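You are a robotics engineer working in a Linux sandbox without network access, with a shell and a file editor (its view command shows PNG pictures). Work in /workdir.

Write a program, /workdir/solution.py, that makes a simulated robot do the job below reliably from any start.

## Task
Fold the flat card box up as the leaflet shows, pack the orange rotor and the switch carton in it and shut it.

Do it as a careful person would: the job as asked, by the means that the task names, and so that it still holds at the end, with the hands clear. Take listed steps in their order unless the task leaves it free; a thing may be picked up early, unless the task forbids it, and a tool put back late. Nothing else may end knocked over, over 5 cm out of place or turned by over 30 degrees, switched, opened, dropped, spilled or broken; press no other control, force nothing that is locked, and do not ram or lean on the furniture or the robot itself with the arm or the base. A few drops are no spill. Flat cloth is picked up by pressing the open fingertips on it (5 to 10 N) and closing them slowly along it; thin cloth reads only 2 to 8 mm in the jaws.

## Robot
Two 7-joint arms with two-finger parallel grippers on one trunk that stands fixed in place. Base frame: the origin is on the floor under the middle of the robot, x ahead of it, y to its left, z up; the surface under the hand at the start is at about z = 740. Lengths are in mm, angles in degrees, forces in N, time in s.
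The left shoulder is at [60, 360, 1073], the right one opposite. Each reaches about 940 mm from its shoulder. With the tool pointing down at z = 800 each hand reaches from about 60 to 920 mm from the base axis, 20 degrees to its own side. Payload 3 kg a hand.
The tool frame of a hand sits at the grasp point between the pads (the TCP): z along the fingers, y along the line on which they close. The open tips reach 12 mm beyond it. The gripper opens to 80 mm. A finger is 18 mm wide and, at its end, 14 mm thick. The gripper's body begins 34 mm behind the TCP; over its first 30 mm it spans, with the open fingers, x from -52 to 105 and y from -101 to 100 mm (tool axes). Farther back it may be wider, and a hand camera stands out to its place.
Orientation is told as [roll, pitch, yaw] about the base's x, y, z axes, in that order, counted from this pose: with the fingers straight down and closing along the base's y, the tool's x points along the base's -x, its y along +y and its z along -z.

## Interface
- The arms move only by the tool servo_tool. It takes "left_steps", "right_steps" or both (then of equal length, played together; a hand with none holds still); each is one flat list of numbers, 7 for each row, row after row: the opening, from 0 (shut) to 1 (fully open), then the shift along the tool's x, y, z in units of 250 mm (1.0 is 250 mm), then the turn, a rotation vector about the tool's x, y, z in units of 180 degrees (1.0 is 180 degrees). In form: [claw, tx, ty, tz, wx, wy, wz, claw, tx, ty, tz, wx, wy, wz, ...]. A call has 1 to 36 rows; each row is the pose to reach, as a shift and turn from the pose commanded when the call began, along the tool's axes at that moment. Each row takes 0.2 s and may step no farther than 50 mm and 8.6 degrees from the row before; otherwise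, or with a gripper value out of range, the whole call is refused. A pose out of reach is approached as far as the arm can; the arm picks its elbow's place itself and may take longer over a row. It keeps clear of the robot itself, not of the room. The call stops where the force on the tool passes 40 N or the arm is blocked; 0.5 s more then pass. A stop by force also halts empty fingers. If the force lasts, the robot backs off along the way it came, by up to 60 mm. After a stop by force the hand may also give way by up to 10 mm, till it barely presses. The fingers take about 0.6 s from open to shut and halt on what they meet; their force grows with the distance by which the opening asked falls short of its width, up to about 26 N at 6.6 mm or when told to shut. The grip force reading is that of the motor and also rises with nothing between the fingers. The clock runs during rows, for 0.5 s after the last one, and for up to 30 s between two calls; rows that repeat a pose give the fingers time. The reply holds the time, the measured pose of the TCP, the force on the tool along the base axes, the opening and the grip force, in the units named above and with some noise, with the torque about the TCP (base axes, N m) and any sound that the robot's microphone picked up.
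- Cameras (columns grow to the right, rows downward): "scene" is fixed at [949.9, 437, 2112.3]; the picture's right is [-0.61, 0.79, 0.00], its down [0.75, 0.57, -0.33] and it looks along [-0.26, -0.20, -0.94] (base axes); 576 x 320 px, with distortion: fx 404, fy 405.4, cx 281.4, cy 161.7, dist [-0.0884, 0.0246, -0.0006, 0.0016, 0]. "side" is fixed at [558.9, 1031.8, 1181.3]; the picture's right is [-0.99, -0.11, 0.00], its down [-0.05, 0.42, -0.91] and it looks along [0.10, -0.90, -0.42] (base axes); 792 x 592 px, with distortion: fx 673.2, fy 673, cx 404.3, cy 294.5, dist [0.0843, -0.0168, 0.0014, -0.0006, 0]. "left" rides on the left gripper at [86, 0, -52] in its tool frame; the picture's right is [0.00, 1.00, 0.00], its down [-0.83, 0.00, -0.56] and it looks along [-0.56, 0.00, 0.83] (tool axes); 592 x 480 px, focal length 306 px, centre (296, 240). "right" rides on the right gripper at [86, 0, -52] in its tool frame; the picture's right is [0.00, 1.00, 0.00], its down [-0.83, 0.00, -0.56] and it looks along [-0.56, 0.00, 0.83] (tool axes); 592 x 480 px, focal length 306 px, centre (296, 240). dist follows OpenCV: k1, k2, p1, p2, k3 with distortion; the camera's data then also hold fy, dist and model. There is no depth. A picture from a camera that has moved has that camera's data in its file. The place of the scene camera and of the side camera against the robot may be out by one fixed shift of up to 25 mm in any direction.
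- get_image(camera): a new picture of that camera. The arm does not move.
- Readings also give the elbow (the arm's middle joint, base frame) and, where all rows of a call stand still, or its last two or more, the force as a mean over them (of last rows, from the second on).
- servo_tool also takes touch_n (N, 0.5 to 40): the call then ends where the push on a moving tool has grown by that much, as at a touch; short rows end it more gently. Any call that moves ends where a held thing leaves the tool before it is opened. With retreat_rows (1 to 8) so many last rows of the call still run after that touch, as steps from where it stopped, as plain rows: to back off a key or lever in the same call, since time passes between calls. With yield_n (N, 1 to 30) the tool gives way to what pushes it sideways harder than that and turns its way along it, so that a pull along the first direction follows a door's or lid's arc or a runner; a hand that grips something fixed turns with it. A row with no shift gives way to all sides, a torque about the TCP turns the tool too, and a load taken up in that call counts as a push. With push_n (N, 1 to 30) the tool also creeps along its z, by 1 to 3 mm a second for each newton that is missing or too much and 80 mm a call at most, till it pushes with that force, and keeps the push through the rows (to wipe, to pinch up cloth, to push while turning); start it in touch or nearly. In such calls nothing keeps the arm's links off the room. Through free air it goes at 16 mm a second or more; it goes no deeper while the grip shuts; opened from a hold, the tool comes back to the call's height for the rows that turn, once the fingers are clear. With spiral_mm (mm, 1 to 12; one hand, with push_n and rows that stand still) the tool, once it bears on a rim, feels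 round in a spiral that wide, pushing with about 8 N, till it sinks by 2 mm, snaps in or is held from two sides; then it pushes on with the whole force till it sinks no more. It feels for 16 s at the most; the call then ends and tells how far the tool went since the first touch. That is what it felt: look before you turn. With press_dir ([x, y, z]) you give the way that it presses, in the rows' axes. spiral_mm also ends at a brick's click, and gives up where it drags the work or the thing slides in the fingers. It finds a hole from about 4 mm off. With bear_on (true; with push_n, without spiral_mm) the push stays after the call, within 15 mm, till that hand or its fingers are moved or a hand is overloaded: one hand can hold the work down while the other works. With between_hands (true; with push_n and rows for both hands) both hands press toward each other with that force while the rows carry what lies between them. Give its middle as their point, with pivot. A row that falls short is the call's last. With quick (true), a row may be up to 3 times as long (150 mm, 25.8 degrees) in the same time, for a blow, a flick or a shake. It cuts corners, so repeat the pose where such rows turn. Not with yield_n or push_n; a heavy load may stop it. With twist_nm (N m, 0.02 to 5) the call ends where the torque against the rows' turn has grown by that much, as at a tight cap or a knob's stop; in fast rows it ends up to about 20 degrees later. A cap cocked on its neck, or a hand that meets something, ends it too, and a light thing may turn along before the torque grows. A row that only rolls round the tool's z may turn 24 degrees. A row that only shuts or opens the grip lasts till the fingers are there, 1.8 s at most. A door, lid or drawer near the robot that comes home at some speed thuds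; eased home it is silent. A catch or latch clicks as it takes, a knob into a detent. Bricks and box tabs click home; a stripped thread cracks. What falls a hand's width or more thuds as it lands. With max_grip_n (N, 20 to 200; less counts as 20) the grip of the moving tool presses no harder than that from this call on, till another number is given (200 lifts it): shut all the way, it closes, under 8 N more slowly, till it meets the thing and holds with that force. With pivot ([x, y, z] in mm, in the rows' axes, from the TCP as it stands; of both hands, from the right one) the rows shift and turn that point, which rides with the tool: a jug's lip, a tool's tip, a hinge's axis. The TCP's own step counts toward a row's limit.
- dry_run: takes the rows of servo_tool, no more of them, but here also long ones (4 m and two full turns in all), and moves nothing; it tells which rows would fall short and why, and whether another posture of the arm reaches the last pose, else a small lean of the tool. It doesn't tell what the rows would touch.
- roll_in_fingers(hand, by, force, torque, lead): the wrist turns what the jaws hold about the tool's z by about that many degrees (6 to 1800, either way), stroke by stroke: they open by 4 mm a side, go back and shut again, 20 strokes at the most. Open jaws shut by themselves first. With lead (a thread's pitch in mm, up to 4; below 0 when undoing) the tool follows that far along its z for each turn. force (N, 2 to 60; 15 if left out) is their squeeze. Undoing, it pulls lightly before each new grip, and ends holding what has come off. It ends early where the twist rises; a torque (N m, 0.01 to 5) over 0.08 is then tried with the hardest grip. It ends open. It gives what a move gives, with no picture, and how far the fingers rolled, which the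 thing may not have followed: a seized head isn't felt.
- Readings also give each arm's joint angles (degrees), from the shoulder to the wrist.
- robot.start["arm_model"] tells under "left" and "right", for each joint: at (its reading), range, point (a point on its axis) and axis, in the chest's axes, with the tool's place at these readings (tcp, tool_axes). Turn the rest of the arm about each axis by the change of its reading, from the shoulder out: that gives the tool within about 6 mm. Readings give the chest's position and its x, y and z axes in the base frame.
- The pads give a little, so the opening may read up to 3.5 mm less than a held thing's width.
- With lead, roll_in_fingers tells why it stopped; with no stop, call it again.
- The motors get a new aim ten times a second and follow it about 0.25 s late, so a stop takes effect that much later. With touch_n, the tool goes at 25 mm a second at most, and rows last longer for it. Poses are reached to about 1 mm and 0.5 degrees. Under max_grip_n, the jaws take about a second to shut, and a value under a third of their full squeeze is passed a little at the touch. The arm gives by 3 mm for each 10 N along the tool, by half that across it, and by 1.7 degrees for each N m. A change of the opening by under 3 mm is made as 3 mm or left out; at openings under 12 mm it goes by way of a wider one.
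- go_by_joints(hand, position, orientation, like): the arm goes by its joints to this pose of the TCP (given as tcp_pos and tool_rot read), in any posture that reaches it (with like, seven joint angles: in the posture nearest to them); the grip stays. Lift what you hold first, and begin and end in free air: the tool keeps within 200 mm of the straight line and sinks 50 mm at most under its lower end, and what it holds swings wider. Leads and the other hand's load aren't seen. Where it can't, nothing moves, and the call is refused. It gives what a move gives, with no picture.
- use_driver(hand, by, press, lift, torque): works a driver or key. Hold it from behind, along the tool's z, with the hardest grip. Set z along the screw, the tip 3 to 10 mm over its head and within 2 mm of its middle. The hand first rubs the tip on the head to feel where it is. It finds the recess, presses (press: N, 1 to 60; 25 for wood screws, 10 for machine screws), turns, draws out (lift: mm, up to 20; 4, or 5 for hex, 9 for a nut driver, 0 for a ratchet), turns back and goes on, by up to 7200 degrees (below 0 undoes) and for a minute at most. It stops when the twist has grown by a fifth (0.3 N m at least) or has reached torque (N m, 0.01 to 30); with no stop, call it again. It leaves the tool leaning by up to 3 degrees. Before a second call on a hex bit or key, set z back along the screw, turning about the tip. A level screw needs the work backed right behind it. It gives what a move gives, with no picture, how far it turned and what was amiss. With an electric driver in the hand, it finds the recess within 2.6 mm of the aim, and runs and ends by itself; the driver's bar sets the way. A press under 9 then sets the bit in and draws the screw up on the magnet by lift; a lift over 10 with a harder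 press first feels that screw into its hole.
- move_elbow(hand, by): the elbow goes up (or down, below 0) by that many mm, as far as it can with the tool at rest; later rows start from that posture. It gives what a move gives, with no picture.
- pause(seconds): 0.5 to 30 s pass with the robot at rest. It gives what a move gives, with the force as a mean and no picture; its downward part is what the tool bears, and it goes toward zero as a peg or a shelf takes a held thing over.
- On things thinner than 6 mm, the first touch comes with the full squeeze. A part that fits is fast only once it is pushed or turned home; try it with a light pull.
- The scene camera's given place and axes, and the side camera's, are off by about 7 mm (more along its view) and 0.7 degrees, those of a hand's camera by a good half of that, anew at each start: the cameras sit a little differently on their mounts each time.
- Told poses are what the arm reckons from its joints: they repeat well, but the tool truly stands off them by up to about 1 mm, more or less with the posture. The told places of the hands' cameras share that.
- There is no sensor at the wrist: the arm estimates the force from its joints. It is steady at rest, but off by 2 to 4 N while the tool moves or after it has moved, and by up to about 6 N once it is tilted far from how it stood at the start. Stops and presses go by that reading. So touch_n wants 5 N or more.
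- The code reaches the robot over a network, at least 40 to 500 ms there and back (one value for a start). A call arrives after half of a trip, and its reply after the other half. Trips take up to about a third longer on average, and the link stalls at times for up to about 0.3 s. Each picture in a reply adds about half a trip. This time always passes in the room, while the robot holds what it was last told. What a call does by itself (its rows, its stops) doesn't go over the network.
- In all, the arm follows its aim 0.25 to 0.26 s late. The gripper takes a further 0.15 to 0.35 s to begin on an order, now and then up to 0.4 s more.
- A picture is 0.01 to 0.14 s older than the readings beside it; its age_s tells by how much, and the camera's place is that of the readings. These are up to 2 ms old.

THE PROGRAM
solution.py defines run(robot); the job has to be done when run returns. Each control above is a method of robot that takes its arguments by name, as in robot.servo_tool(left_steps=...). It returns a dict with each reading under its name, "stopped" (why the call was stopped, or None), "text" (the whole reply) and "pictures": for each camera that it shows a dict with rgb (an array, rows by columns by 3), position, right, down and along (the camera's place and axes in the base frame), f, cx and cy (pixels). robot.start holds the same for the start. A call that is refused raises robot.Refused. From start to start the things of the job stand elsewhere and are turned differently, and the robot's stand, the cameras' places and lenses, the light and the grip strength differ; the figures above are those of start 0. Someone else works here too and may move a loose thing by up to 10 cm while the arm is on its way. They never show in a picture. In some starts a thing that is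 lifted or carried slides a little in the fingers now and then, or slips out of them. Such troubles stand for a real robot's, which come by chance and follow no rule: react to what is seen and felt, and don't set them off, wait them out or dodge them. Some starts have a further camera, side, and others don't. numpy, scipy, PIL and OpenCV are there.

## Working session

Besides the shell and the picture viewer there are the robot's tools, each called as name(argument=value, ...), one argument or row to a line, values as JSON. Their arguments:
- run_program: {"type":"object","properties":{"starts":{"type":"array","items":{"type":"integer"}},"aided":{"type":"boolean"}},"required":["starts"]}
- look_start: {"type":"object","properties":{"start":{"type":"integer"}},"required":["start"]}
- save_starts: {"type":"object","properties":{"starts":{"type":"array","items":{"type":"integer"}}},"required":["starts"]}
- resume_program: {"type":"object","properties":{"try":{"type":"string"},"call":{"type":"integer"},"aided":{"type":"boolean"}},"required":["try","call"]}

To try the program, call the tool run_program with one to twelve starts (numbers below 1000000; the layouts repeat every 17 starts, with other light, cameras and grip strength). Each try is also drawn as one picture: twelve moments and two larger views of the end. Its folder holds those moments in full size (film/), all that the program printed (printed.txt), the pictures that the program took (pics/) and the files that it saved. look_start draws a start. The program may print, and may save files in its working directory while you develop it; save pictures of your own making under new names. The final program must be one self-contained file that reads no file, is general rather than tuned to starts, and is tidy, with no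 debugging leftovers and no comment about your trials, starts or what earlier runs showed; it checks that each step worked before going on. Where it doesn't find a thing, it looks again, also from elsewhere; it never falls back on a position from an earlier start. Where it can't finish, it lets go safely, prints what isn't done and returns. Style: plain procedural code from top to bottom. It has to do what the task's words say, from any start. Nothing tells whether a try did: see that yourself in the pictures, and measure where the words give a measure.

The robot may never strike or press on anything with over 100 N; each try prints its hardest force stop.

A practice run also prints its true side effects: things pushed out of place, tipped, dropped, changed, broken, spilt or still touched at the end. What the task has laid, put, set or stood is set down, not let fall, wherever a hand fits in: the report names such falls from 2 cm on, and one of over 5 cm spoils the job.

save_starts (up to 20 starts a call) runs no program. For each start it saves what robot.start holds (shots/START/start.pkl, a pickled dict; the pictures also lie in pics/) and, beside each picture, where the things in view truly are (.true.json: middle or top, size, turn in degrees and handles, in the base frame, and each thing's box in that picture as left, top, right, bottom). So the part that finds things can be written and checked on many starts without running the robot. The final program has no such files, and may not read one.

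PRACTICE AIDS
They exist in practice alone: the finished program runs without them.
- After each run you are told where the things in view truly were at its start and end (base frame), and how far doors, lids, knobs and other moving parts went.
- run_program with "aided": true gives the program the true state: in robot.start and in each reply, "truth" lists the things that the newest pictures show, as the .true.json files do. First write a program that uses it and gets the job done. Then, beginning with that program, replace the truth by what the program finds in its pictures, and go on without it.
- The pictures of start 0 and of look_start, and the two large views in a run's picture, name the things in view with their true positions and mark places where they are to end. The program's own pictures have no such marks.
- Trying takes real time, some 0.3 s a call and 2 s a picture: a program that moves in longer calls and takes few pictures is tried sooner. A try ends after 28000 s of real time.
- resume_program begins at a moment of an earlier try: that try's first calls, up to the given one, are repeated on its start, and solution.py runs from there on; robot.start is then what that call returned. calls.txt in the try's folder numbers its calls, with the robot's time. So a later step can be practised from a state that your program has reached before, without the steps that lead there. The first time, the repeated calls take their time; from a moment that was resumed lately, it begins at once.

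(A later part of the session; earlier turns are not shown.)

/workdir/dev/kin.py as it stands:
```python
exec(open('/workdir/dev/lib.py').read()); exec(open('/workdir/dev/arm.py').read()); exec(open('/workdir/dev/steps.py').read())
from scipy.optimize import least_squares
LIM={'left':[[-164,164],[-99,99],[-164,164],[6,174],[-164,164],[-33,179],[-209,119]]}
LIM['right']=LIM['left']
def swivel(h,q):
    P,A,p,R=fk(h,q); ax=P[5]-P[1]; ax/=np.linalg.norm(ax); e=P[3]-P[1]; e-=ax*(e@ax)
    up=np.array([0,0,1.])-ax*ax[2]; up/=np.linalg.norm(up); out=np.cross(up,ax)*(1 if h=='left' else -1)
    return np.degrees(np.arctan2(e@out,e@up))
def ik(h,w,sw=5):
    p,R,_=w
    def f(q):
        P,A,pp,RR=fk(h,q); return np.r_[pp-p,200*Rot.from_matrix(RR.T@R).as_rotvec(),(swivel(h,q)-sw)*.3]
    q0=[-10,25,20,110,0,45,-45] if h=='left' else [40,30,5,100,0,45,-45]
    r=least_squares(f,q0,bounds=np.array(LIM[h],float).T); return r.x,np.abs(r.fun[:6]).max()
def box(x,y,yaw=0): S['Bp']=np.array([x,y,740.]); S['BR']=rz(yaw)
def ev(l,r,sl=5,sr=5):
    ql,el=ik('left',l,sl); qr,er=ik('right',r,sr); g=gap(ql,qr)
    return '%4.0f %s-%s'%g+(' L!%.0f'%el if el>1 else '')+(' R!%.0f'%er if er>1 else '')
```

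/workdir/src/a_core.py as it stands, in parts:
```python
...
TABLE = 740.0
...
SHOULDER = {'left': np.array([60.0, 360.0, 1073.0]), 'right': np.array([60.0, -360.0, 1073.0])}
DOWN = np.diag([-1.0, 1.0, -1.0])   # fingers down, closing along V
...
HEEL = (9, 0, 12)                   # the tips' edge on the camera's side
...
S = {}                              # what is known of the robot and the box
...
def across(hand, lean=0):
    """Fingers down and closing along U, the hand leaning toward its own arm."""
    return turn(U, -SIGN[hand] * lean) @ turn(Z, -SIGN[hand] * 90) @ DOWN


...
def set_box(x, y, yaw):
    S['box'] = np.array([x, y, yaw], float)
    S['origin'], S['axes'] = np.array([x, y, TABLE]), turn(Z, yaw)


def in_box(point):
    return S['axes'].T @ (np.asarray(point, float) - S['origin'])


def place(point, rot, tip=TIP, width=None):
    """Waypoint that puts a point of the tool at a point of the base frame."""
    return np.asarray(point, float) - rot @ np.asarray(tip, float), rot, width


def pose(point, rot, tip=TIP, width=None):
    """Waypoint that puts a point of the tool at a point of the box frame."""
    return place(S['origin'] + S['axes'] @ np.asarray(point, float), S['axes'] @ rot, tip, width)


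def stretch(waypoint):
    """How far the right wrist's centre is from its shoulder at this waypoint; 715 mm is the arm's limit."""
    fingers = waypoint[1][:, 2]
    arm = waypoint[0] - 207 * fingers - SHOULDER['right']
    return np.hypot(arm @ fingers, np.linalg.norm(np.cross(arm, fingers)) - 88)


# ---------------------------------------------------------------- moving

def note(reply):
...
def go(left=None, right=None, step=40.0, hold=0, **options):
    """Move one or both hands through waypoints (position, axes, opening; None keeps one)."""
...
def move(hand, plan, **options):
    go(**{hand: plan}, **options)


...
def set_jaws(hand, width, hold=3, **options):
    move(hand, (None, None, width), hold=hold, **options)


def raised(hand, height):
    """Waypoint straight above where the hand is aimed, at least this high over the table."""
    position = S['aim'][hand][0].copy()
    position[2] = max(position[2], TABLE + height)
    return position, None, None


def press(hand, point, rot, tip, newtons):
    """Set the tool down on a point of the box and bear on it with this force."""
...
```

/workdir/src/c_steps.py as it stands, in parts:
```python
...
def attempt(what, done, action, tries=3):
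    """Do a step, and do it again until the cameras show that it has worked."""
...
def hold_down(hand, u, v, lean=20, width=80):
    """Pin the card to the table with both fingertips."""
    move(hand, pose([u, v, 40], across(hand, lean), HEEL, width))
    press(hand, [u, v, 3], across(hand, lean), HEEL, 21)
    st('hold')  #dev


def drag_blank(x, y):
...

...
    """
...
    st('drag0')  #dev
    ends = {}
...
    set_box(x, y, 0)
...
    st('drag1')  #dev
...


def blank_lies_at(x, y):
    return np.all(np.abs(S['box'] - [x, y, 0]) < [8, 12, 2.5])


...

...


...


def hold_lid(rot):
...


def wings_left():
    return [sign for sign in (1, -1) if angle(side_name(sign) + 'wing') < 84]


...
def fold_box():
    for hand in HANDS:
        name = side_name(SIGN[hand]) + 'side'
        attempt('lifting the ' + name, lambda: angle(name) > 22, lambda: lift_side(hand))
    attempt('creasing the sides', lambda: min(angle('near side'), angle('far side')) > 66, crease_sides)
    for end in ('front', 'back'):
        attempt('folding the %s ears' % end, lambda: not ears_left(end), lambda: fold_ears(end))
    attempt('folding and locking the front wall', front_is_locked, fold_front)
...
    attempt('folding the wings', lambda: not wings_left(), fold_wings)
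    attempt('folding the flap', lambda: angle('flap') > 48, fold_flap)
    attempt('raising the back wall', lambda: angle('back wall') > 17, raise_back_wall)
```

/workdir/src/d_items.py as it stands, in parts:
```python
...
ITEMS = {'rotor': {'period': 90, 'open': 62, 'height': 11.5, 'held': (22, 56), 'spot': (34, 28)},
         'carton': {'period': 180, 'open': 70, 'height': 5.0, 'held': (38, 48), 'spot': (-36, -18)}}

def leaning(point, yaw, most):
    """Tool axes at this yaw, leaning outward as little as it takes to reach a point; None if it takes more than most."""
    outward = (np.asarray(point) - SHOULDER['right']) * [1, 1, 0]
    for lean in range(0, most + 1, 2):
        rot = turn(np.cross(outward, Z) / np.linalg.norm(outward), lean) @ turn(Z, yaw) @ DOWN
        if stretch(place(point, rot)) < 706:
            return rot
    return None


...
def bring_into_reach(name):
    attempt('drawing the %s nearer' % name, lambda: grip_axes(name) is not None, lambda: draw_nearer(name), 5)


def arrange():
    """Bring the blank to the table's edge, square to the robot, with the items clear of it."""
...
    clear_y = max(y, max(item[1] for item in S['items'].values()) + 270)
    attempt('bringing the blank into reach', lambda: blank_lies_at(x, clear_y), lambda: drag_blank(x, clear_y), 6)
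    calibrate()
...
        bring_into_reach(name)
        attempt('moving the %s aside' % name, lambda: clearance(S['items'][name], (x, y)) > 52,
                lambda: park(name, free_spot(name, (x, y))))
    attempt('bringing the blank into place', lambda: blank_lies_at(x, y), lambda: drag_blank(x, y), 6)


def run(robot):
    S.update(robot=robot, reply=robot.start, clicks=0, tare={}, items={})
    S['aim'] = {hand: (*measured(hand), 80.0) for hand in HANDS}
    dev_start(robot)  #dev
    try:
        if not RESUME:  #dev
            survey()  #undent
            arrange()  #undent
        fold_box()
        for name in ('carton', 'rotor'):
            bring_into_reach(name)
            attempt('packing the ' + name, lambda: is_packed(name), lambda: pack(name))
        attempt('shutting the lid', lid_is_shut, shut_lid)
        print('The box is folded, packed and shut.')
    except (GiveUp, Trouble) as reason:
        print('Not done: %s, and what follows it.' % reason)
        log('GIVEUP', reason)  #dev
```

run_program(
  starts=[9,0,14,3],
  aided=true,
)

```text
start 9: the program ran to its end; ended at 370 s after 237 calls; force stops 0; side effects: none; picture: runs/060_start9/film.png
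truly, at the start (base frame, mm): flat card box middle [655.0, -17.0, 741.0], turned -7.0 degrees; orange rotor middle [915.0, -151.0, 749.0], turned -81.0 degrees; flat card box inside top [655.0, -15.0, 743.0], turned -7.0 degrees; switch carton middle [570.0, -297.0, 749.0], turned 144.0 degrees; flat card box inner wall middle [635.0, -188.0, 741.0], turned to -0.0 degrees (shut 90.0, open 0.0); flat card box left front ear middle [525.0, -115.0, 741.0], turned to -0.0 degrees (shut 90.0, open 0.0); flat card box wall top middle [639.0, -159.0, 741.0], turned to -0.0 degrees (shut 90.0, open 0.0); flat card box front wall middle [642.0, -129.0, 741.0], turned to -0.0 degrees (shut 90.0, open 0.0); flat card box left back ear middle [550.0, 109.0, 741.0], turned to 0.0 degrees (shut 90.0, open 0.0); flat card box back wall middle [668.0, 96.0, 741.0], turned to -0.0 degrees (shut 90.0, open 0.0); flat card box left lid wing middle [574.0, 219.0, 741.0], turned to 0.0 degrees (shut 90.0, open 0.0); flat card box lid middle [680.0, 203.0, 741.0], turned to 0.0 degrees (shut 90.0, open 0.0); flat card box left side middle [537.0, -3.0, 741.0], turned to 0.0 degrees (shut 90.0, open 0.0); flat card box right front ear middle [759.0, -142.0, 741.0], turned to -0.0 degrees (shut 90.0, open 0.0); flat card box right back ear middle [785.0, 82.0, 741.0], turned to 0.0 degrees (shut 90.0, open 0.0); flat card box right lid wing middle [787.0, 194.0, 741.0], turned to 0.0 degrees (shut 90.0, open 0.0)
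truly, at the end (base frame, mm): flat card box middle [600.0, 123.0, 742.0], turned 1.0 degrees; orange rotor middle [814.0, -176.0, 749.0], turned -79.0 degrees; flat card box inside top [600.0, 124.0, 743.0], turned 1.0 degrees; switch carton middle [570.0, -297.0, 749.0], turned 144.0 degrees; flat card box wall top middle [601.0, 39.0, 795.0], turned to 87.6 degrees (shut 90.0, open 0.0); flat card box front wall middle [601.0, 36.0, 768.0], turned to 89.5 degrees (shut 90.0, open 0.0); flat card box inner wall middle [601.0, 43.0, 769.0], turned to 91.6 degrees (shut 90.0, open 0.0); flat card box left front ear middle [539.0, 38.0, 768.0], turned to 89.6 degrees (shut 90.0, open 0.0); flat card box right front ear middle [664.0, 40.0, 768.0], turned to 89.6 degrees (shut 90.0, open 0.0); flat card box left back ear middle [536.0, 206.0, 769.0], turned to 88.8 degrees (shut 90.0, open 0.0); flat card box right back ear middle [661.0, 208.0, 769.0], turned to 87.8 degrees (shut 90.0, open 0.0); flat card box lid middle [597.0, 344.0, 741.0], turned to 0.1 degrees (shut 90.0, open 0.0); flat card box back wall middle [598.0, 236.0, 742.0], turned to -0.1 degrees (shut 90.0, open 0.0); flat card box left side middle [508.0, 121.0, 768.0], turned to 89.1 degrees (shut 90.0, open 0.0); flat card box right side middle [692.0, 124.0, 768.0], turned to 89.1 degrees (shut 90.0, open 0.0); flat card box left lid wing middle [489.0, 346.0, 742.0], turned to 0.1 degrees (shut 90.0, open 0.0)
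truly, parts that move: flat card box inner wall turns from 90 (shut) to 0 (open) degrees: -0 at the start, -1.3 to 103.6 on the way, 91.6 at the end; flat card box left front ear turns from 90 (shut) to 0 (open) degrees: -0 at the start, -1.7 to 154.2 on the way, 89.6 at the end; flat card box wall top turns from 90 (shut) to 0 (open) degrees: -0 at the start, -0.2 to 97.8 on the way, 87.6 at the end; flat card box front wall turns from 90 (shut) to 0 (open) degrees: -0 at the start, -0 to 90.5 on the way, 89.5 at the end; flat card box left back ear turns from 90 (shut) to 0 (open) degrees: 0 at the start, -1.7 to 168.2 on the way, 88.8 at the end; flat card box back wall turns from 90 (shut) to 0 (open) degrees: -0 at the start, -0.2 to 0.4 on the way, -0.1 at the end; flat card box left lid wing turns from 90 (shut) to 0 (open) degrees: 0 at the start, 0 to 0.1 on the way, 0.1 at the end; flat card box lid turns from 90 (shut) to 0 (open) degrees: 0 at the start, 0 to 0.1 on the way, 0.1 at the end
folding the wings: a pose is out of reach
folding the wings: a pose is out of reach
folding the wings: a pose is out of reach
Not done: folding the wings, and what follows it.

start 0: the program ran to its end; ended at 94 s after 66 calls; force stops 0; side effects: none; picture: runs/060_start0/film.png
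truly, at the start (base frame, mm): flat card box middle [639.0, 216.0, 741.0], turned 23.0 degrees; orange rotor middle [727.0, -183.0, 749.0], turned 5.0 degrees; flat card box inside top [638.0, 217.0, 743.0], turned 23.0 degrees; switch carton middle [779.0, -59.0, 749.0], turned 52.0 degrees; flat card box left back ear middle [487.0, 274.0, 741.0], turned to 0.0 degrees (shut 90.0, open 0.0); flat card box back wall middle [595.0, 320.0, 741.0], turned to -0.0 degrees (shut 90.0, open 0.0); flat card box left side middle [530.0, 170.0, 741.0], turned to 0.0 degrees (shut 90.0, open 0.0); flat card box left lid wing middle [453.0, 381.0, 741.0], turned to 0.0 degrees (shut 90.0, open 0.0); flat card box lid middle [553.0, 420.0, 741.0], turned to -0.0 degrees (shut 90.0, open 0.0); flat card box left front ear middle [574.0, 66.0, 741.0], turned to -0.0 degrees (shut 90.0, open 0.0); flat card box right back ear middle [704.0, 365.0, 741.0], turned to 0.0 degrees (shut 90.0, open 0.0); flat card box front wall middle [683.0, 111.0, 741.0], turned to -0.0 degrees (shut 90.0, open 0.0); flat card box right side middle [748.0, 262.0, 741.0], turned to -0.0 degrees (shut 90.0, open 0.0); flat card box inner wall middle [706.0, 57.0, 741.0], turned to -0.0 degrees (shut 90.0, open 0.0); flat card box wall top middle [695.0, 84.0, 741.0], turned to -0.0 degrees (shut 90.0, open 0.0); flat card box right lid wing middle [651.0, 465.0, 741.0], turned to 0.0 degrees (shut 90.0, open 0.0)
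truly, at the end (base frame, mm): flat card box middle [563.0, 216.0, 742.0], turned 7.0 degrees; orange rotor middle [727.0, -183.0, 749.0], turned 5.0 degrees; flat card box inside top [563.0, 218.0, 743.0], turned 7.0 degrees; switch carton middle [779.0, -59.0, 749.0], turned 52.0 degrees; flat card box front wall middle [577.0, 104.0, 742.0], turned to 0.0 degrees (shut 90.0, open 0.0); flat card box wall top middle [580.0, 74.0, 742.0], turned to -0.0 degrees (shut 90.0, open 0.0); flat card box back wall middle [550.0, 329.0, 742.0], turned to -0.0 degrees (shut 90.0, open 0.0); flat card box inner wall middle [583.0, 45.0, 742.0], turned to 0.0 degrees (shut 90.0, open 0.0); flat card box lid middle [537.0, 436.0, 741.0], turned to 0.0 degrees (shut 90.0, open 0.0); flat card box left front ear middle [459.0, 91.0, 742.0], turned to 0.1 degrees (shut 90.0, open 0.0); flat card box right lid wing middle [644.0, 452.0, 742.0], turned to 0.0 degrees (shut 90.0, open 0.0); flat card box right back ear middle [667.0, 342.0, 742.0], turned to 0.0 degrees (shut 90.0, open 0.0); flat card box right front ear middle [694.0, 118.0, 742.0], turned to 0.0 degrees (shut 90.0, open 0.0); flat card box left lid wing middle [430.0, 427.0, 741.0], turned to -0.0 degrees (shut 90.0, open 0.0); flat card box left back ear middle [433.0, 314.0, 742.0], turned to 0.0 degrees (shut 90.0, open 0.0); flat card box left side middle [446.0, 203.0, 742.0], turned to 0.0 degrees (shut 90.0, open 0.0)
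truly, parts that move: flat card box left back ear turns from 90 (shut) to 0 (open) degrees: 0 at the start, 0 to 0 on the way, 0 at the end; flat card box back wall turns from 90 (shut) to 0 (open) degrees: -0 at the start, -0 to -0 on the way, -0 at the end; flat card box left side turns from 90 (shut) to 0 (open) degrees: 0 at the start, 0 to 0 on the way, 0 at the end; flat card box left lid wing turns from 90 (shut) to 0 (open) degrees: 0 at the start, 0 to 0 on the way, -0 at the end; flat card box lid turns from 90 (shut) to 0 (open) degrees: -0 at the start, -0 to -0 on the way, 0 at the end; flat card box left front ear turns from 90 (shut) to 0 (open) degrees: -0 at the start, -0 to 0.1 on the way, 0.1 at the end; flat card box right back ear turns from 90 (shut) to 0 (open) degrees: 0 at the start, 0 to 0 on the way, 0 at the end; flat card box front wall turns from 90 (shut) to 0 (open) degrees: -0 at the start, -0 to -0 on the way, 0 at the end
Not done: bringing the blank into reach, and what follows it.

start 14: the program ran to its end; ended at 86 s after 66 calls; force stops 0; side effects: none; picture: runs/060_start14/film.png
truly, at the start (base frame, mm): flat card box middle [569.0, 142.0, 741.0], turned 15.0 degrees; orange rotor middle [770.0, -194.0, 749.0], turned -74.0 degrees; flat card box inside top [569.0, 143.0, 743.0], turned 15.0 degrees; switch carton middle [427.0, -231.0, 749.0], turned -97.0 degrees; flat card box right back ear middle [655.0, 280.0, 741.0], turned to 0.0 degrees (shut 90.0, open 0.0); flat card box back wall middle [541.0, 251.0, 741.0], turned to -0.0 degrees (shut 90.0, open 0.0); flat card box right lid wing middle [616.0, 386.0, 741.0], turned to 0.0 degrees (shut 90.0, open 0.0); flat card box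 right side middle [684.0, 172.0, 741.0], turned to 0.0 degrees (shut 90.0, open 0.0); flat card box lid middle [513.0, 356.0, 741.0], turned to 0.0 degrees (shut 90.0, open 0.0); leaflet middle [859.0, 189.0, 873.0], turned -95.0 degrees; flat card box left back ear middle [427.0, 220.0, 741.0], turned to 0.0 degrees (shut 90.0, open 0.0); flat card box left lid wing middle [408.0, 331.0, 741.0], turned to 0.0 degrees (shut 90.0, open 0.0); flat card box lid flap middle [487.0, 456.0, 741.0], turned to 0.0 degrees (shut 90.0, open 0.0); flat card box left side middle [455.0, 111.0, 741.0], turned to 0.0 degrees (shut 90.0, open 0.0); flat card box right front ear middle [712.0, 63.0, 741.0], turned to -0.0 degrees (shut 90.0, open 0.0); flat card box front wall middle [598.0, 32.0, 741.0], turned to -0.0 degrees (shut 90.0, open 0.0)
truly, at the end (base frame, mm): flat card box middle [458.0, 148.0, 742.0], turned 4.0 degrees; orange rotor middle [770.0, -194.0, 749.0], turned -74.0 degrees; flat card box inside top [458.0, 150.0, 743.0], turned 4.0 degrees; switch carton middle [427.0, -231.0, 749.0], turned -97.0 degrees; flat card box front wall middle [466.0, 35.0, 742.0], turned to 0.0 degrees (shut 90.0, open 0.0); flat card box wall top middle [468.0, 5.0, 742.0], turned to 0.0 degrees (shut 90.0, open 0.0); flat card box back wall middle [450.0, 261.0, 742.0], turned to -0.0 degrees (shut 90.0, open 0.0); flat card box lid middle [442.0, 369.0, 741.0], turned to 0.0 degrees (shut 90.0, open 0.0); flat card box inner wall middle [471.0, -24.0, 742.0], turned to 0.0 degrees (shut 90.0, open 0.0); flat card box left front ear middle [348.0, 27.0, 742.0], turned to 0.0 degrees (shut 90.0, open 0.0); flat card box right lid wing middle [549.0, 380.0, 742.0], turned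 to 0.0 degrees (shut 90.0, open 0.0); flat card box right back ear middle [567.0, 269.0, 742.0], turned to 0.1 degrees (shut 90.0, open 0.0); flat card box right front ear middle [584.0, 44.0, 742.0], turned to 0.0 degrees (shut 90.0, open 0.0); flat card box left lid wing middle [334.0, 364.0, 742.0], turned to 0.0 degrees (shut 90.0, open 0.0); flat card box left back ear middle [332.0, 252.0, 742.0], turned to 0.0 degrees (shut 90.0, open 0.0); flat card box left side middle [340.0, 139.0, 742.0], turned to 0.0 degrees (shut 90.0, open 0.0)
truly, parts that move: flat card box right back ear turns from 90 (shut) to 0 (open) degrees: 0 at the start, 0 to 0.1 on the way, 0.1 at the end; flat card box back wall turns from 90 (shut) to 0 (open) degrees: -0 at the start, -0 to -0 on the way, -0 at the end; flat card box right lid wing turns from 90 (shut) to 0 (open) degrees: 0 at the start, 0 to 0 on the way, 0 at the end; flat card box right side turns from 90 (shut) to 0 (open) degrees: 0 at the start, 0 to 0 on the way, 0 at the end; flat card box lid turns from 90 (shut) to 0 (open) degrees: 0 at the start, 0 to 0 on the way, 0 at the end; flat card box left back ear turns from 90 (shut) to 0 (open) degrees: 0 at the start, 0 to 0 on the way, 0 at the end; flat card box left lid wing turns from 90 (shut) to 0 (open) degrees: 0 at the start, 0 to 0 on the way, 0 at the end; flat card box lid flap turns from 90 (shut) to 0 (open) degrees: 0 at the start, 0 to 0 on the way, 0 at the end
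Not done: bringing the blank into reach, and what follows it.

start 3: the program ran to its end; ended at 79 s after 58 calls; force stops 0; side effects: none; picture: runs/060_start3/film.png
truly, at the start (base frame, mm): flat card box middle [665.0, 265.0, 741.0], turned -4.0 degrees; orange rotor middle [864.0, -49.0, 749.0], turned -44.0 degrees; flat card box inside top [665.0, 267.0, 743.0], turned -4.0 degrees; switch carton middle [631.0, -104.0, 749.0], turned 140.0 degrees; flat card box left side middle [547.0, 274.0, 741.0], turned to 0.0 degrees (shut 90.0, open 0.0); flat card box left back ear middle [556.0, 387.0, 741.0], turned to 0.0 degrees (shut 90.0, open 0.0); flat card box left front ear middle [538.0, 162.0, 741.0], turned to -0.0 degrees (shut 90.0, open 0.0); flat card box back wall middle [673.0, 378.0, 741.0], turned to -0.0 degrees (shut 90.0, open 0.0); flat card box left lid wing middle [574.0, 498.0, 741.0], turned to 0.0 degrees (shut 90.0, open 0.0); flat card box front wall middle [656.0, 152.0, 741.0], turned to -0.0 degrees (shut 90.0, open 0.0); flat card box wall top middle [654.0, 123.0, 741.0], turned to -0.0 degrees (shut 90.0, open 0.0); flat card box inner wall middle [651.0, 93.0, 741.0], turned to -0.0 degrees (shut 90.0, open 0.0); flat card box lid middle [682.0, 486.0, 741.0], turned to 0.0 degrees (shut 90.0, open 0.0); flat card box right side middle [782.0, 256.0, 741.0], turned to 0.0 degrees (shut 90.0, open 0.0); flat card box right back ear middle [791.0, 369.0, 741.0], turned to 0.0 degrees (shut 90.0, open 0.0)
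truly, at the end (base frame, mm): flat card box middle [614.0, 224.0, 741.0], turned -1.0 degrees; orange rotor middle [772.0, -85.0, 749.0], turned -43.0 degrees; flat card box inside top [614.0, 226.0, 743.0], turned -1.0 degrees; switch carton middle [738.0, -152.0, 749.0], turned 141.0 degrees; flat card box front wall middle [611.0, 111.0, 742.0], turned to 0.0 degrees (shut 90.0, open 0.0); flat card box wall top middle [611.0, 81.0, 742.0], turned to 0.0 degrees (shut 90.0, open 0.0); flat card box lid middle [618.0, 446.0, 741.0], turned to 0.0 degrees (shut 90.0, open 0.0); flat card box back wall middle [616.0, 338.0, 741.0], turned to -0.0 degrees (shut 90.0, open 0.0); flat card box inner wall middle [610.0, 52.0, 742.0], turned to 0.0 degrees (shut 90.0, open 0.0); flat card box right front ear middle [729.0, 109.0, 742.0], turned to 0.0 degrees (shut 90.0, open 0.0); flat card box left front ear middle [493.0, 114.0, 742.0], turned to 0.0 degrees (shut 90.0, open 0.0); flat card box left lid wing middle [511.0, 451.0, 742.0], turned to 0.0 degrees (shut 90.0, open 0.0); flat card box right lid wing middle [726.0, 447.0, 742.0], turned to 0.0 degrees (shut 90.0, open 0.0); flat card box left back ear middle [498.0, 339.0, 742.0], turned to 0.1 degrees (shut 90.0, open 0.0); flat card box right back ear middle [734.0, 334.0, 742.0], turned to 0.0 degrees (shut 90.0, open 0.0); flat card box lid flap middle [620.0, 549.0, 742.0], turned to 0.0 degrees (shut 90.0, open 0.0)
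truly, parts that move: flat card box left side turns from 90 (shut) to 0 (open) degrees: 0 at the start, 0 to 0 on the way, 0 at the end; flat card box left back ear turns from 90 (shut) to 0 (open) degrees: 0 at the start, 0 to 0.1 on the way, 0.1 at the end; flat card box left front ear turns from 90 (shut) to 0 (open) degrees: -0 at the start, -0 to -0 on the way, 0 at the end; flat card box back wall turns from 90 (shut) to 0 (open) degrees: -0 at the start, -0 to -0 on the way, -0 at the end; flat card box left lid wing turns from 90 (shut) to 0 (open) degrees: 0 at the start, 0 to 0 on the way, 0 at the end; flat card box front wall turns from 90 (shut) to 0 (open) degrees: -0 at the start, -0 to -0 on the way, 0 at the end; flat card box wall top turns from 90 (shut) to 0 (open) degrees: -0 at the start, -0 to -0 on the way, 0 at the end; flat card box inner wall turns from 90 (shut) to 0 (open) degrees: -0 at the start, -0 to -0 on the way, 0 at the end
Not done: finding room for the rotor beside the box, and what follows it.
```

```bash
cd /workdir; dev/L | cut -c1-130
```

```text
# 060_start0
surve #5 t=3 box 639 216 22.8 sw-1/-0 
bringblankintoreach #16 t=22 box 577 225 14.6 sw0/8 
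bringblankintoreach #26 t=36 box 564 223 11.7 sw1/8 
bringblankintoreach #36 t=50 box 563 221 10.3 sw1/7 
bringblankintoreach #46 t=64 box 564 219 8.9 sw1/8 
bringblankintoreach #56 t=78 box 563 218 7.9 sw1/8 
bringblankintoreach #66 t=93 box 563 216 6.5 sw1/8 
GIVEUP bringing the blank into reach
# 060_start14
surve #5 t=3 box 569 142 14.8 sw-1/-0 
bringblankintoreach #16 t=21 box 467 155 7.6 sw0/4 
bringblankintoreach #26 t=34 box 459 152 6.3 sw-0/5 
bringblankintoreach #36 t=47 box 458 150 5.4 sw-1/5 
bringblankintoreach #46 t=60 box 457 149 5.1 sw-1/5 
bringblankintoreach #56 t=72 box 458 148 4.6 sw-2/5 
bringblankintoreach #66 t=85 box 458 148 4.1 sw-2/5 
GIVEUP bringing the blank into reach
# 060_start3
surve #5 t=2 box 665 265 -4.3 sw-1/-0 
bringblankintoreach #16 t=18 box 614 224 -1.2 sw-1/7 
calib #23 t=25 box 614 224 -1.2 sw-1/7 
movincartoaside #38 t=49 box 614 224 -1.2 sw-1/8 rotor 864 -49 1 carton 740 -149 140
drawirotorneare #48 t=64 box 614 224 -1.2 sw-1/8 rotor 817 -68 1 carton 740 -149 140
drawirotorneare #58 t=79 box 614 224 -1.2 sw-1/8 rotor 772 -85 2 carton 738 -152 141
GIVEUP finding room for the rotor beside the box
# 060_start9
surve #5 t=3 box 655 -17 -6.5 sw0/-1 
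bringblankintoreach #16 t=21 box 604 98 -2.7 sw-0/7 
bringblankintoreach #27 t=36 box 596 116 -1.0 sw-1/7 
calib #34 t=44 box 596 116 -1.0 sw-1/6 
drawirotorneare #44 t=59 box 596 116 -1.0 sw-1/7 rotor 867 -163 -34 carton 570 -297 144
drawirotorneare #54 t=74 box 596 116 -1.0 sw-1/7 rotor 814 -176 -34 carton 570 -297 144
liftifarside #73 t=102 box 595 116 -0.6 sw-1/7 Fs=30
liftinearside #92 t=129 box 597 117 -0.2 sw-1/8 Ns=29
creassides #102 t=148 box 597 117 0.5 sw-1/8 Ns=75 Fs=75 NF=-1 NB=-1
foldifrontears #131 t=197 box 598 117 0.8 sw-0/8 Ns=74 NF=85 FF=82
foldibackears #160 t=245 box 599 118 0.8 sw-1/9 Fs=74 NB=89 FB=88
foldiandlockifrontwall #210 t=330 box 600 123 0.8 sw-0/8 Ns=89 Fs=89 NF=90 FF=90 fw=90 wt=88 iw=92
TROUBLE folding the wings a pose is out of reach
foldiwings #219 t=344 box 600 123 0.8 sw-0/7 
TROUBLE folding the wings a pose is out of reach
foldiwings #228 t=356 box 600 123 0.8 sw0/4 
TROUBLE folding the wings a pose is out of reach
foldiwings #237 t=369 box 600 123 0.8 sw0/3 
GIVEUP folding the wings
```

```bash
cd /workdir && python3 - <<'E'
s=open('src/c_steps.py').read()
a=s.index('def drag_blank'); b=s.index('def blank_lies_at')
s=s[:a]+'''def drag_blank(x, y):
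    """Slide the flat blank under the fingertips toward this place, square to the robot.

    It takes both hands to turn it. The card lags behind the fingers, so they go farther than it has to.
    """
    spots = {'left': 220, 'right': -20}
    if stretch(pose([0, -20, 3], across('right', 12))) > 690:
        spots = {'left': 30}
    goal = {hand: np.array([x, y + v, TABLE]) for hand, v in spots.items()}
    if len(spots) == 1:
        goal['left'] = np.array([x, y, TABLE]) + S['axes'] @ (30 * V)
    lags = {hand: np.clip(0.12 * (in_box(goal[hand]) - v * V), -35, 35) for hand, v in spots.items()}
    starts = {hand: v * V - lags[hand] for hand, v in spots.items()}
    go(**{'right': place([x, min(y, S['box'][1]) - 200, TABLE + 200], across('right')),
          **{hand: pose(starts[hand] + 50 * Z, across(hand, 12), HEEL, 40) for hand in spots}})
    for hand in spots:
        press(hand, starts[hand] + 3 * Z, across(hand, 12), HEEL, 13)
    st('drag0')  #dev
    ends = {}
    for hand in spots:
        position, rot, _ = S['aim'][hand]
        height = (position + rot @ HEEL)[2] - TABLE
        ends[hand] = place(goal[hand] + S['axes'] @ lags[hand] + height * Z, across(hand, 12) if len(spots) == 2 else rot, HEEL)
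    set_box(x, y, 0)
    go(**ends, step=12, hold=2)
    st('drag1')  #dev
    go(**{hand: raised(hand, 28) for hand in spots}, step=5)


'''+s[b:]
s=s.replace("[8, 12, 3])","[8, 12, 2.5])")
a=s.index('def hold_lid'); b=s.index('def wings_left')
s=s[:a]+'''def lid_hold_lean():
    """The least lean with which the right hand reaches the lid over the tray, or None."""
    leans = [lean for lean in range(18, 25, 2) if stretch(pose([0, 162, 3], across('right', lean), HEEL)) < 699]
    return leans[0] if leans else None


def slide_tray():
    """Pull the tray to the right by its front wall, so that the right hand reaches the lid."""
    x, y, _ = S['box']
    reachable = SHOULDER['right'][1] + np.sqrt(770 ** 2 - (x - SHOULDER['right'][0]) ** 2) - 85
    go(left=pose([0, 230, 190], across('left')), right=pose([0, -83, 120], DOWN, width=36))
    move('right', pose([0, -83, 24], DOWN), step=20)
    set_jaws('right', 0, hold=5)
    set_box(x, min(y - 15, reachable), 0)
    move('right', pose([0, -83, 24], DOWN), step=8, hold=2)
    set_jaws('right', 30)


def hold_lid(rot):
    lean = lid_hold_lean() or 26
    go(left=pose([0, 340, 130], rot, width=0), right=pose([0, 162, 130], across('right', lean), HEEL, 50))
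    hold_down('right', 0, 162, lean, 50)


'''+s[b:]
s=s.replace("""    attempt('folding the wings'""","""    attempt('sliding the tray within reach', lid_hold_lean, slide_tray)
    attempt('folding the wings'""")
open('src/c_steps.py','w').write(s)
s=open('src/d_items.py').read()
s=s.replace("""    x = max(S['edge'] + 92, 455)
    y = float(np.interp(x, [500, 560, 605], [145, 130, 106]))""","""    x, y = max(S['edge'] + 92, 455), 142""")
s=s.replace("""    for name in ('carton', 'rotor'):
        bring_into_reach(name)
        attempt('moving""","""    for name in ITEMS:
        bring_into_reach(name)
        attempt('moving""")
a=s.index('def stretch'); b=s.index('def leaning')
st=s[a:b]; s=s[:a]+s[b:]
open('src/d_items.py','w').write(s)
s=open('src/a_core.py').read()
s=s.replace("\n# ---------------------------------------------------------------- moving","\n"+st+"# ---------------------------------------------------------------- moving")
open('src/a_core.py','w').write(s)
E
./mk truth; (python3 dev/mock.py 5 ik & python3 dev/mock.py 14 ik > /tmp/m14; wait; cat /tmp/m14)
python3 - <<'E'
import json,cv2,numpy as np
d='/workdir/runs/058_start5/'
R=[json.loads(l) for l in open(d+'truth.jsonl')]
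print([(r['call'],r['cam'][0]) for r in R])
import os; print(sorted(os.listdir(d+'pics'))[:6])
E
```

```text
The box is folded, packed and shut.
shuttlid #411 t=820 box 602 102 0.0 sw-3/-0
{'lift_side': (23, 'head', 'l7'), 'crease_sides': (12, 'body', 'body'), 'fold_front/lock_tabs': (21, 'block', 'body')}
The box is folded, packed and shut.
shuttlid #368 t=735 box 455 142 0.0 sw0/-0
{'crease_sides': (12, 'body', 'body'), 'fold_front/lock_tabs': (13, 'head', 'l6')}
[(3, 's'), (4, 'l'), (5, 'r'), (17, 'l'), (18, 'r'), (28, 'l'), (29, 'r'), (31, 'l'), (32, 'r'), (35, 'l'), (36, 'r'), (39, 'r'), (50, 'l'), (51, 'r'), (54, 'r'), (65, 'l'), (66, 'r'), (76, 'l'), (77, 'r'), (87, 'l'), (88, 'r'), (98, 'l'), (99, 'r'), (116, 'l'), (117, 'r'), (133, 'l'), (134, 'r'), (143, 'l'), (144, 'r'), (172, 'l'), (173, 'r'), (202, 'l'), (203, 'r'), (251, 'l'), (252, 'r'), (297, 'l'), (298, 'r'), (324, 'l'), (325, 'r'), (359, 'l'), (360, 'r'), (377, 'l'), (378, 'r'), (381, 'r'), (394, 'l'), (395, 'r'), (398, 'r'), (411, 'l'), (412, 'r'), (440, 'l'), (441, 'r'), (468, 'l'), (469, 'r'), (485, 'l'), (486, 'r')]
['000_left.json', '000_left.png', '000_right.json', '000_right.png', '000_scene.json', '000_scene.png']
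```

```bash
cd /workdir; ls; ls src dev runs; cat mk; wc -l src/*
```

```text
dev
mk
pics
runs
shots
solution.py
src
start0
dev:
D
L
arm.py
chk.py
kin.py
lay.py
lib.py
m.png
m0.png
m1.png
mk
mock.py
mont.py
ortho.py
sides
steps.py
steps_055.py
summ.py

runs:
002_start6
003_start0
004_start1
005_start1
006_start1
007_start1
008_start1
009_start1
010_start1
011_start1
012_start1
013_start1
014_start1
015_start1
016_start1
017_start1
018_start1
019_start1
020_start1
021_start1
022_start1
023_start1
024_start1
025_start1
026_start1
027_start1
028_start1
029_start1
030_start1
031_start1
032_start1
033_start1
034_start1
035_start1
036_start1
037_start1
038_start1
039_start1
040_start1
041_start1
042_start1
043_start1
044_start1
045_start1
046_start1
047_start1
048_start1
049_start1
050_start1
051_start1
052_start1
053_start1
054_start1
055_start1
056_start11
056_start5
057_start11
057_start5
058_start11
058_start5
058_start9
059_start11
060_start0
060_start14
060_start3
060_start9

src:
a_core.py
b_truth.py
c_steps.py
d_items.py
z_dev.py
#!/usr/bin/env python3
# mk truth|vision [run call]
import sys,glob,re
kind=sys.argv[1]
parts=['a_core','b_'+kind,'c_steps','d_items']
s='\n'.join(open('/workdir/src/%s.py'%p).read() for p in parts)
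if len(sys.argv)>2 and sys.argv[2]=='final':
    s='\n'.join(l[4:].replace('  #undent','') if l.endswith('#undent') else l for l in s.split('\n') if not l.endswith('#dev'))
else:
    s+=open('/workdir/src/z_dev.py').read()
    if len(sys.argv)>3:
        d=glob.glob('/workdir/runs/%s*'%sys.argv[2])[0]
        l=[l for l in open(d+'/states.txt') if l.startswith(sys.argv[3]+' ')][0]
        s+='\nfrom numpy import array\nRESUME=%s\nSTATE=%s'%(sys.argv[3],l.split(' ',1)[1])
    else: s+='\nRESUME=0\n'
    import os
    if os.path.exists('/workdir/src/extra.py'): s+=open('/workdir/src/extra.py').read()
open('/workdir/solution.py','w').write(s)
compile(s,'s','exec')
  229 src/a_core.py
   26 src/b_truth.py
  464 src/c_steps.py
  167 src/d_items.py
   93 src/z_dev.py
  979 total
```

```bash
cd /workdir; cat src/a_core.py src/b_truth.py
```

```text
"""Fold the flat card box up, pack the rotor and the switch carton in it, and shut it.

Units are mm, degrees and N. Most points are given in the box frame: its origin
lies on the table under the middle of the box's floor, U runs across the box away
from the robot, V toward the lid and Z up. "Near" and "far" are -U and +U.
"""
import re

import cv2
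import numpy as np
from scipy.spatial.transform import Rotation

TABLE = 740.0
U, V, Z = np.eye(3)
HANDS = ('left', 'right')
SIGN = {'left': 1, 'right': -1}
SHOULDER = {'left': np.array([60.0, 360.0, 1073.0]), 'right': np.array([60.0, -360.0, 1073.0])}
DOWN = np.diag([-1.0, 1.0, -1.0])   # fingers down, closing along V
TIP = (0, 0, 12)                    # points of the tool: between the fingertips,
HEEL = (9, 0, 12)                   # the tips' edge on the camera's side
TOE = (-9, 0, 12)                   # and their edge on the other side
ELBOW_OUT = [-50, 22, 60, 138, -25, 45, -62]    # a posture of the left arm that leaves room for the right

S = {}                              # what is known of the robot and the box


class Trouble(Exception):
    """A move did not go as planned; the step may be tried again."""


class GiveUp(Exception):
    """The job cannot be finished."""


# ---------------------------------------------------------------- geometry

def cos_sin(angle):
    return np.cos(np.radians(angle)), np.sin(np.radians(angle))


def turn(axis, angle):
    return Rotation.from_rotvec(np.radians(angle) * np.asarray(axis, float)).as_matrix()


def ray(angle):
    """Unit vector at this angle from V toward Z."""
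    return np.array([0.0, *cos_sin(angle)])


def along(lean=0):
    """Fingers down and closing along V, their tips swung toward +V by lean."""
    return turn(U, lean) @ DOWN


def across(hand, lean=0):
    """Fingers down and closing along U, the hand leaning toward its own arm."""
    return turn(U, -SIGN[hand] * lean) @ turn(Z, -SIGN[hand] * 90) @ DOWN


def flank(rot, toward):
    """The tip corner of shut fingers that leads when they move this way."""
    return (9, 12 * np.sign(rot[:, 1] @ toward), 12)


def set_box(x, y, yaw):
    S['box'] = np.array([x, y, yaw], float)
    S['origin'], S['axes'] = np.array([x, y, TABLE]), turn(Z, yaw)


def in_box(point):
    return S['axes'].T @ (np.asarray(point, float) - S['origin'])


def place(point, rot, tip=TIP, width=None):
    """Waypoint that puts a point of the tool at a point of the base frame."""
    return np.asarray(point, float) - rot @ np.asarray(tip, float), rot, width


def pose(point, rot, tip=TIP, width=None):
    """Waypoint that puts a point of the tool at a point of the box frame."""
    return place(S['origin'] + S['axes'] @ np.asarray(point, float), S['axes'] @ rot, tip, width)


def stretch(waypoint):
    """How far the right wrist's centre is from its shoulder at this waypoint; 715 mm is the arm's limit."""
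    fingers = waypoint[1][:, 2]
    arm = waypoint[0] - 207 * fingers - SHOULDER['right']
    return np.hypot(arm @ fingers, np.linalg.norm(np.cross(arm, fingers)) - 88)


# ---------------------------------------------------------------- moving

def note(reply):
    if 'left_tcp_pos' in reply:
        S['reply'] = reply
    S['clicks'] += sum(line.count('click') for line in reply['text'].split('\n') if 'heard' in line)
    dev_note(reply)  #dev
    return reply


def measured(hand):
    reply = S['reply']
    rot = Rotation.from_euler('xyz', reply[hand + '_tool_rot'], degrees=True).as_matrix() @ DOWN
    return np.array(reply[hand + '_tcp_pos'], float), rot


def opening(hand):
    return S['reply'][hand + '_gripper_width']


def tare(hand):
    S['tare'][hand] = np.array(S['reply'][hand + '_wrist_force'], float)


def force(hand):
    """Force on the tool since the last tare, along the box's axes."""
    return S['axes'].T @ (np.array(S['reply'][hand + '_wrist_force']) - S['tare'][hand])


def split(plans, step):
    """Cut the hands' waypoints into rows that the robot accepts, in step with each other."""
    now = {hand: S['aim'][hand] for hand in plans}
    tracks = {hand: [] for hand in plans}
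    for i in range(max(len(plan) for plan in plans.values())):
        legs, count = {}, 1
        for hand, plan in plans.items():
            goal = [old if new is None else new for old, new in zip(now[hand], plan[min(i, len(plan) - 1)])]
            shift = goal[0] - now[hand][0]
            twist = Rotation.from_matrix(now[hand][1].T @ goal[1]).as_rotvec()
            count = max(count, np.linalg.norm(shift) / step, np.degrees(np.linalg.norm(twist)) / 8)
            legs[hand], now[hand] = (now[hand][0], now[hand][1], shift, twist, goal[2]), tuple(goal)
        count = int(np.ceil(count - 1e-6))
        for hand, (start, rot, shift, twist, width) in legs.items():
            for part in np.arange(1, count + 1) / count:
                tracks[hand].append((start + part * shift, rot @ Rotation.from_rotvec(part * twist).as_matrix(), width))
    return tracks


def as_rows(hand, track):
    start, axes, _ = S['aim'][hand]
    rows = []
    for position, rot, width in track:
        rows += [width / 80, *(axes.T @ (position - start) / 250), *(Rotation.from_matrix(axes.T @ rot).as_rotvec() / np.pi)]
    return [float(value) for value in rows]


def go(left=None, right=None, step=40.0, hold=0, **options):
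    """Move one or both hands through waypoints (position, axes, opening; None keeps one)."""
    plans = {hand: plan if isinstance(plan, list) else [plan]
             for hand, plan in zip(HANDS, (left, right)) if plan is not None}
    tracks = {hand: track + track[-1:] * hold for hand, track in split(plans, step).items()}
    for first in range(0, max(len(track) for track in tracks.values()), 36):
        rows = {hand + '_steps': as_rows(hand, track[first:first + 36]) for hand, track in tracks.items()}
        reply = note(S['robot'].servo_tool(**rows, **options))
        if not reply['stopped'] and 'out of reach' not in reply['text']:
            S['aim'].update({hand: track[first:first + 36][-1] for hand, track in tracks.items()})
            continue
        found = re.search(r'row (\d+)', reply['stopped'] or '')
        done = first + (int(found.group(1)) - 1 if found else 0)
        rest = {hand: tracks[hand][done:] if hand in tracks else [S['aim'][hand]] for hand in HANDS}
        S['aim'] = {hand: (*measured(hand), rest[hand][0][2]) for hand in HANDS}
        if 'held thing left' not in (reply['stopped'] or ''):
            raise Trouble(reply['stopped'] or 'a pose is out of reach')
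        return go(**rest, **options)    # springy card left the fingers: go on, and restore the other hand's push


def move(hand, plan, **options):
    go(**{hand: plan}, **options)


def shift(hand, by, width=None, **options):
    move(hand, (S['aim'][hand][0] + S['axes'] @ np.asarray(by, float), None, width), **options)


def set_jaws(hand, width, hold=3, **options):
    move(hand, (None, None, width), hold=hold, **options)


def raised(hand, height):
    """Waypoint straight above where the hand is aimed, at least this high over the table."""
    position = S['aim'][hand][0].copy()
    position[2] = max(position[2], TABLE + height)
    return position, None, None


def press(hand, point, rot, tip, newtons):
    """Set the tool down on a point of the box and bear on it with this force."""
    point = np.asarray(point, float)
    move(hand, pose(point + 6 * Z, rot, tip), step=20, hold=2)
    tare(hand)
    move(hand, pose(point - newtons / 6 * Z - newtons / 14 * U, rot, tip), step=3, hold=1)
    bear(hand, newtons)


def bear(hand, newtons):
    """Raise or lower a hand that touches until it bears this force."""
    for _ in range(5):
        excess = force(hand)[2] - newtons
        if abs(excess) < 3:
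            return
        shift(hand, [0, 0, np.clip(excess / 3.4, -3, 3)], step=2, hold=1)


def home_pose(hand):
    return pose([0, 170 if hand == 'left' else -110, 180], across(hand), width=80)


def elbow_out():
    """How far the left elbow stands outside the upright plane through its shoulder and its hand."""
    reach = np.cross(Z, measured('left')[0] - SHOULDER['left'])
    return (np.array(S['reply']['left_elbow']) - SHOULDER['left']) @ reach / np.linalg.norm(reach)


def go_home():
    """Lift both hands off the work and bring them to where their cameras see the whole box."""
    go(**{hand: raised(hand, 130) for hand in HANDS}, step=25)
    go(**{hand: home_pose(hand) for hand in HANDS})
    st('home out %.0f' % elbow_out())  #dev
    if elbow_out() < -50:
        position, rot, width = S['aim']['left']
        angles = Rotation.from_matrix(rot @ DOWN.T).as_euler('xyz', degrees=True)
        try:
            note(S['robot'].go_by_joints(hand='left', position=position.tolist(), orientation=angles.tolist(), like=ELBOW_OUT))
        except S['robot'].Refused as e:
            detail('refused', e)  #dev
            return
        S['aim']['left'] = (*measured('left'), width)
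        st('elbow')  #dev


def snap(cameras):
    for c in cameras:
        note(S['robot'].get_image(camera=c))
        dev_record(c)

def look():
    S['fresh'] = set(); snap(('left', 'right'))
    dev_from_truth()

def find_item(name):
    snap(('right',)); dev_from_truth(False)

def on_table(spot):
    return spot[0] > S['edge'] + 55 and spot[1] > S['end'] + 38

def survey():
    go(**{hand: (S['aim'][hand][0] * [1, 1, 0] + [0, 0, max(1040, S['aim'][hand][0][2])], None, None) for hand in HANDS})
    go(left=place([500, 260, 1050], turn(V, 10) @ DOWN), right=place([500, -120, 1050], turn(V, 10) @ DOWN))
    S['fresh'] = set(); snap(('scene', 'left', 'right')); dev_from_truth()
    stage('survey')
    go(left=place([S['box'][0] - 40, max(S['box'][1], 60) + 170, 960], across('left')), right=place([520, -110, 960], across('right')))

def calibrate():
    go(left=pose([-40, 190, 200], DOWN), right=pose([-40, -90, 200], DOWN))
    snap(('left', 'right')); go_home(); look(); stage('calib')
```

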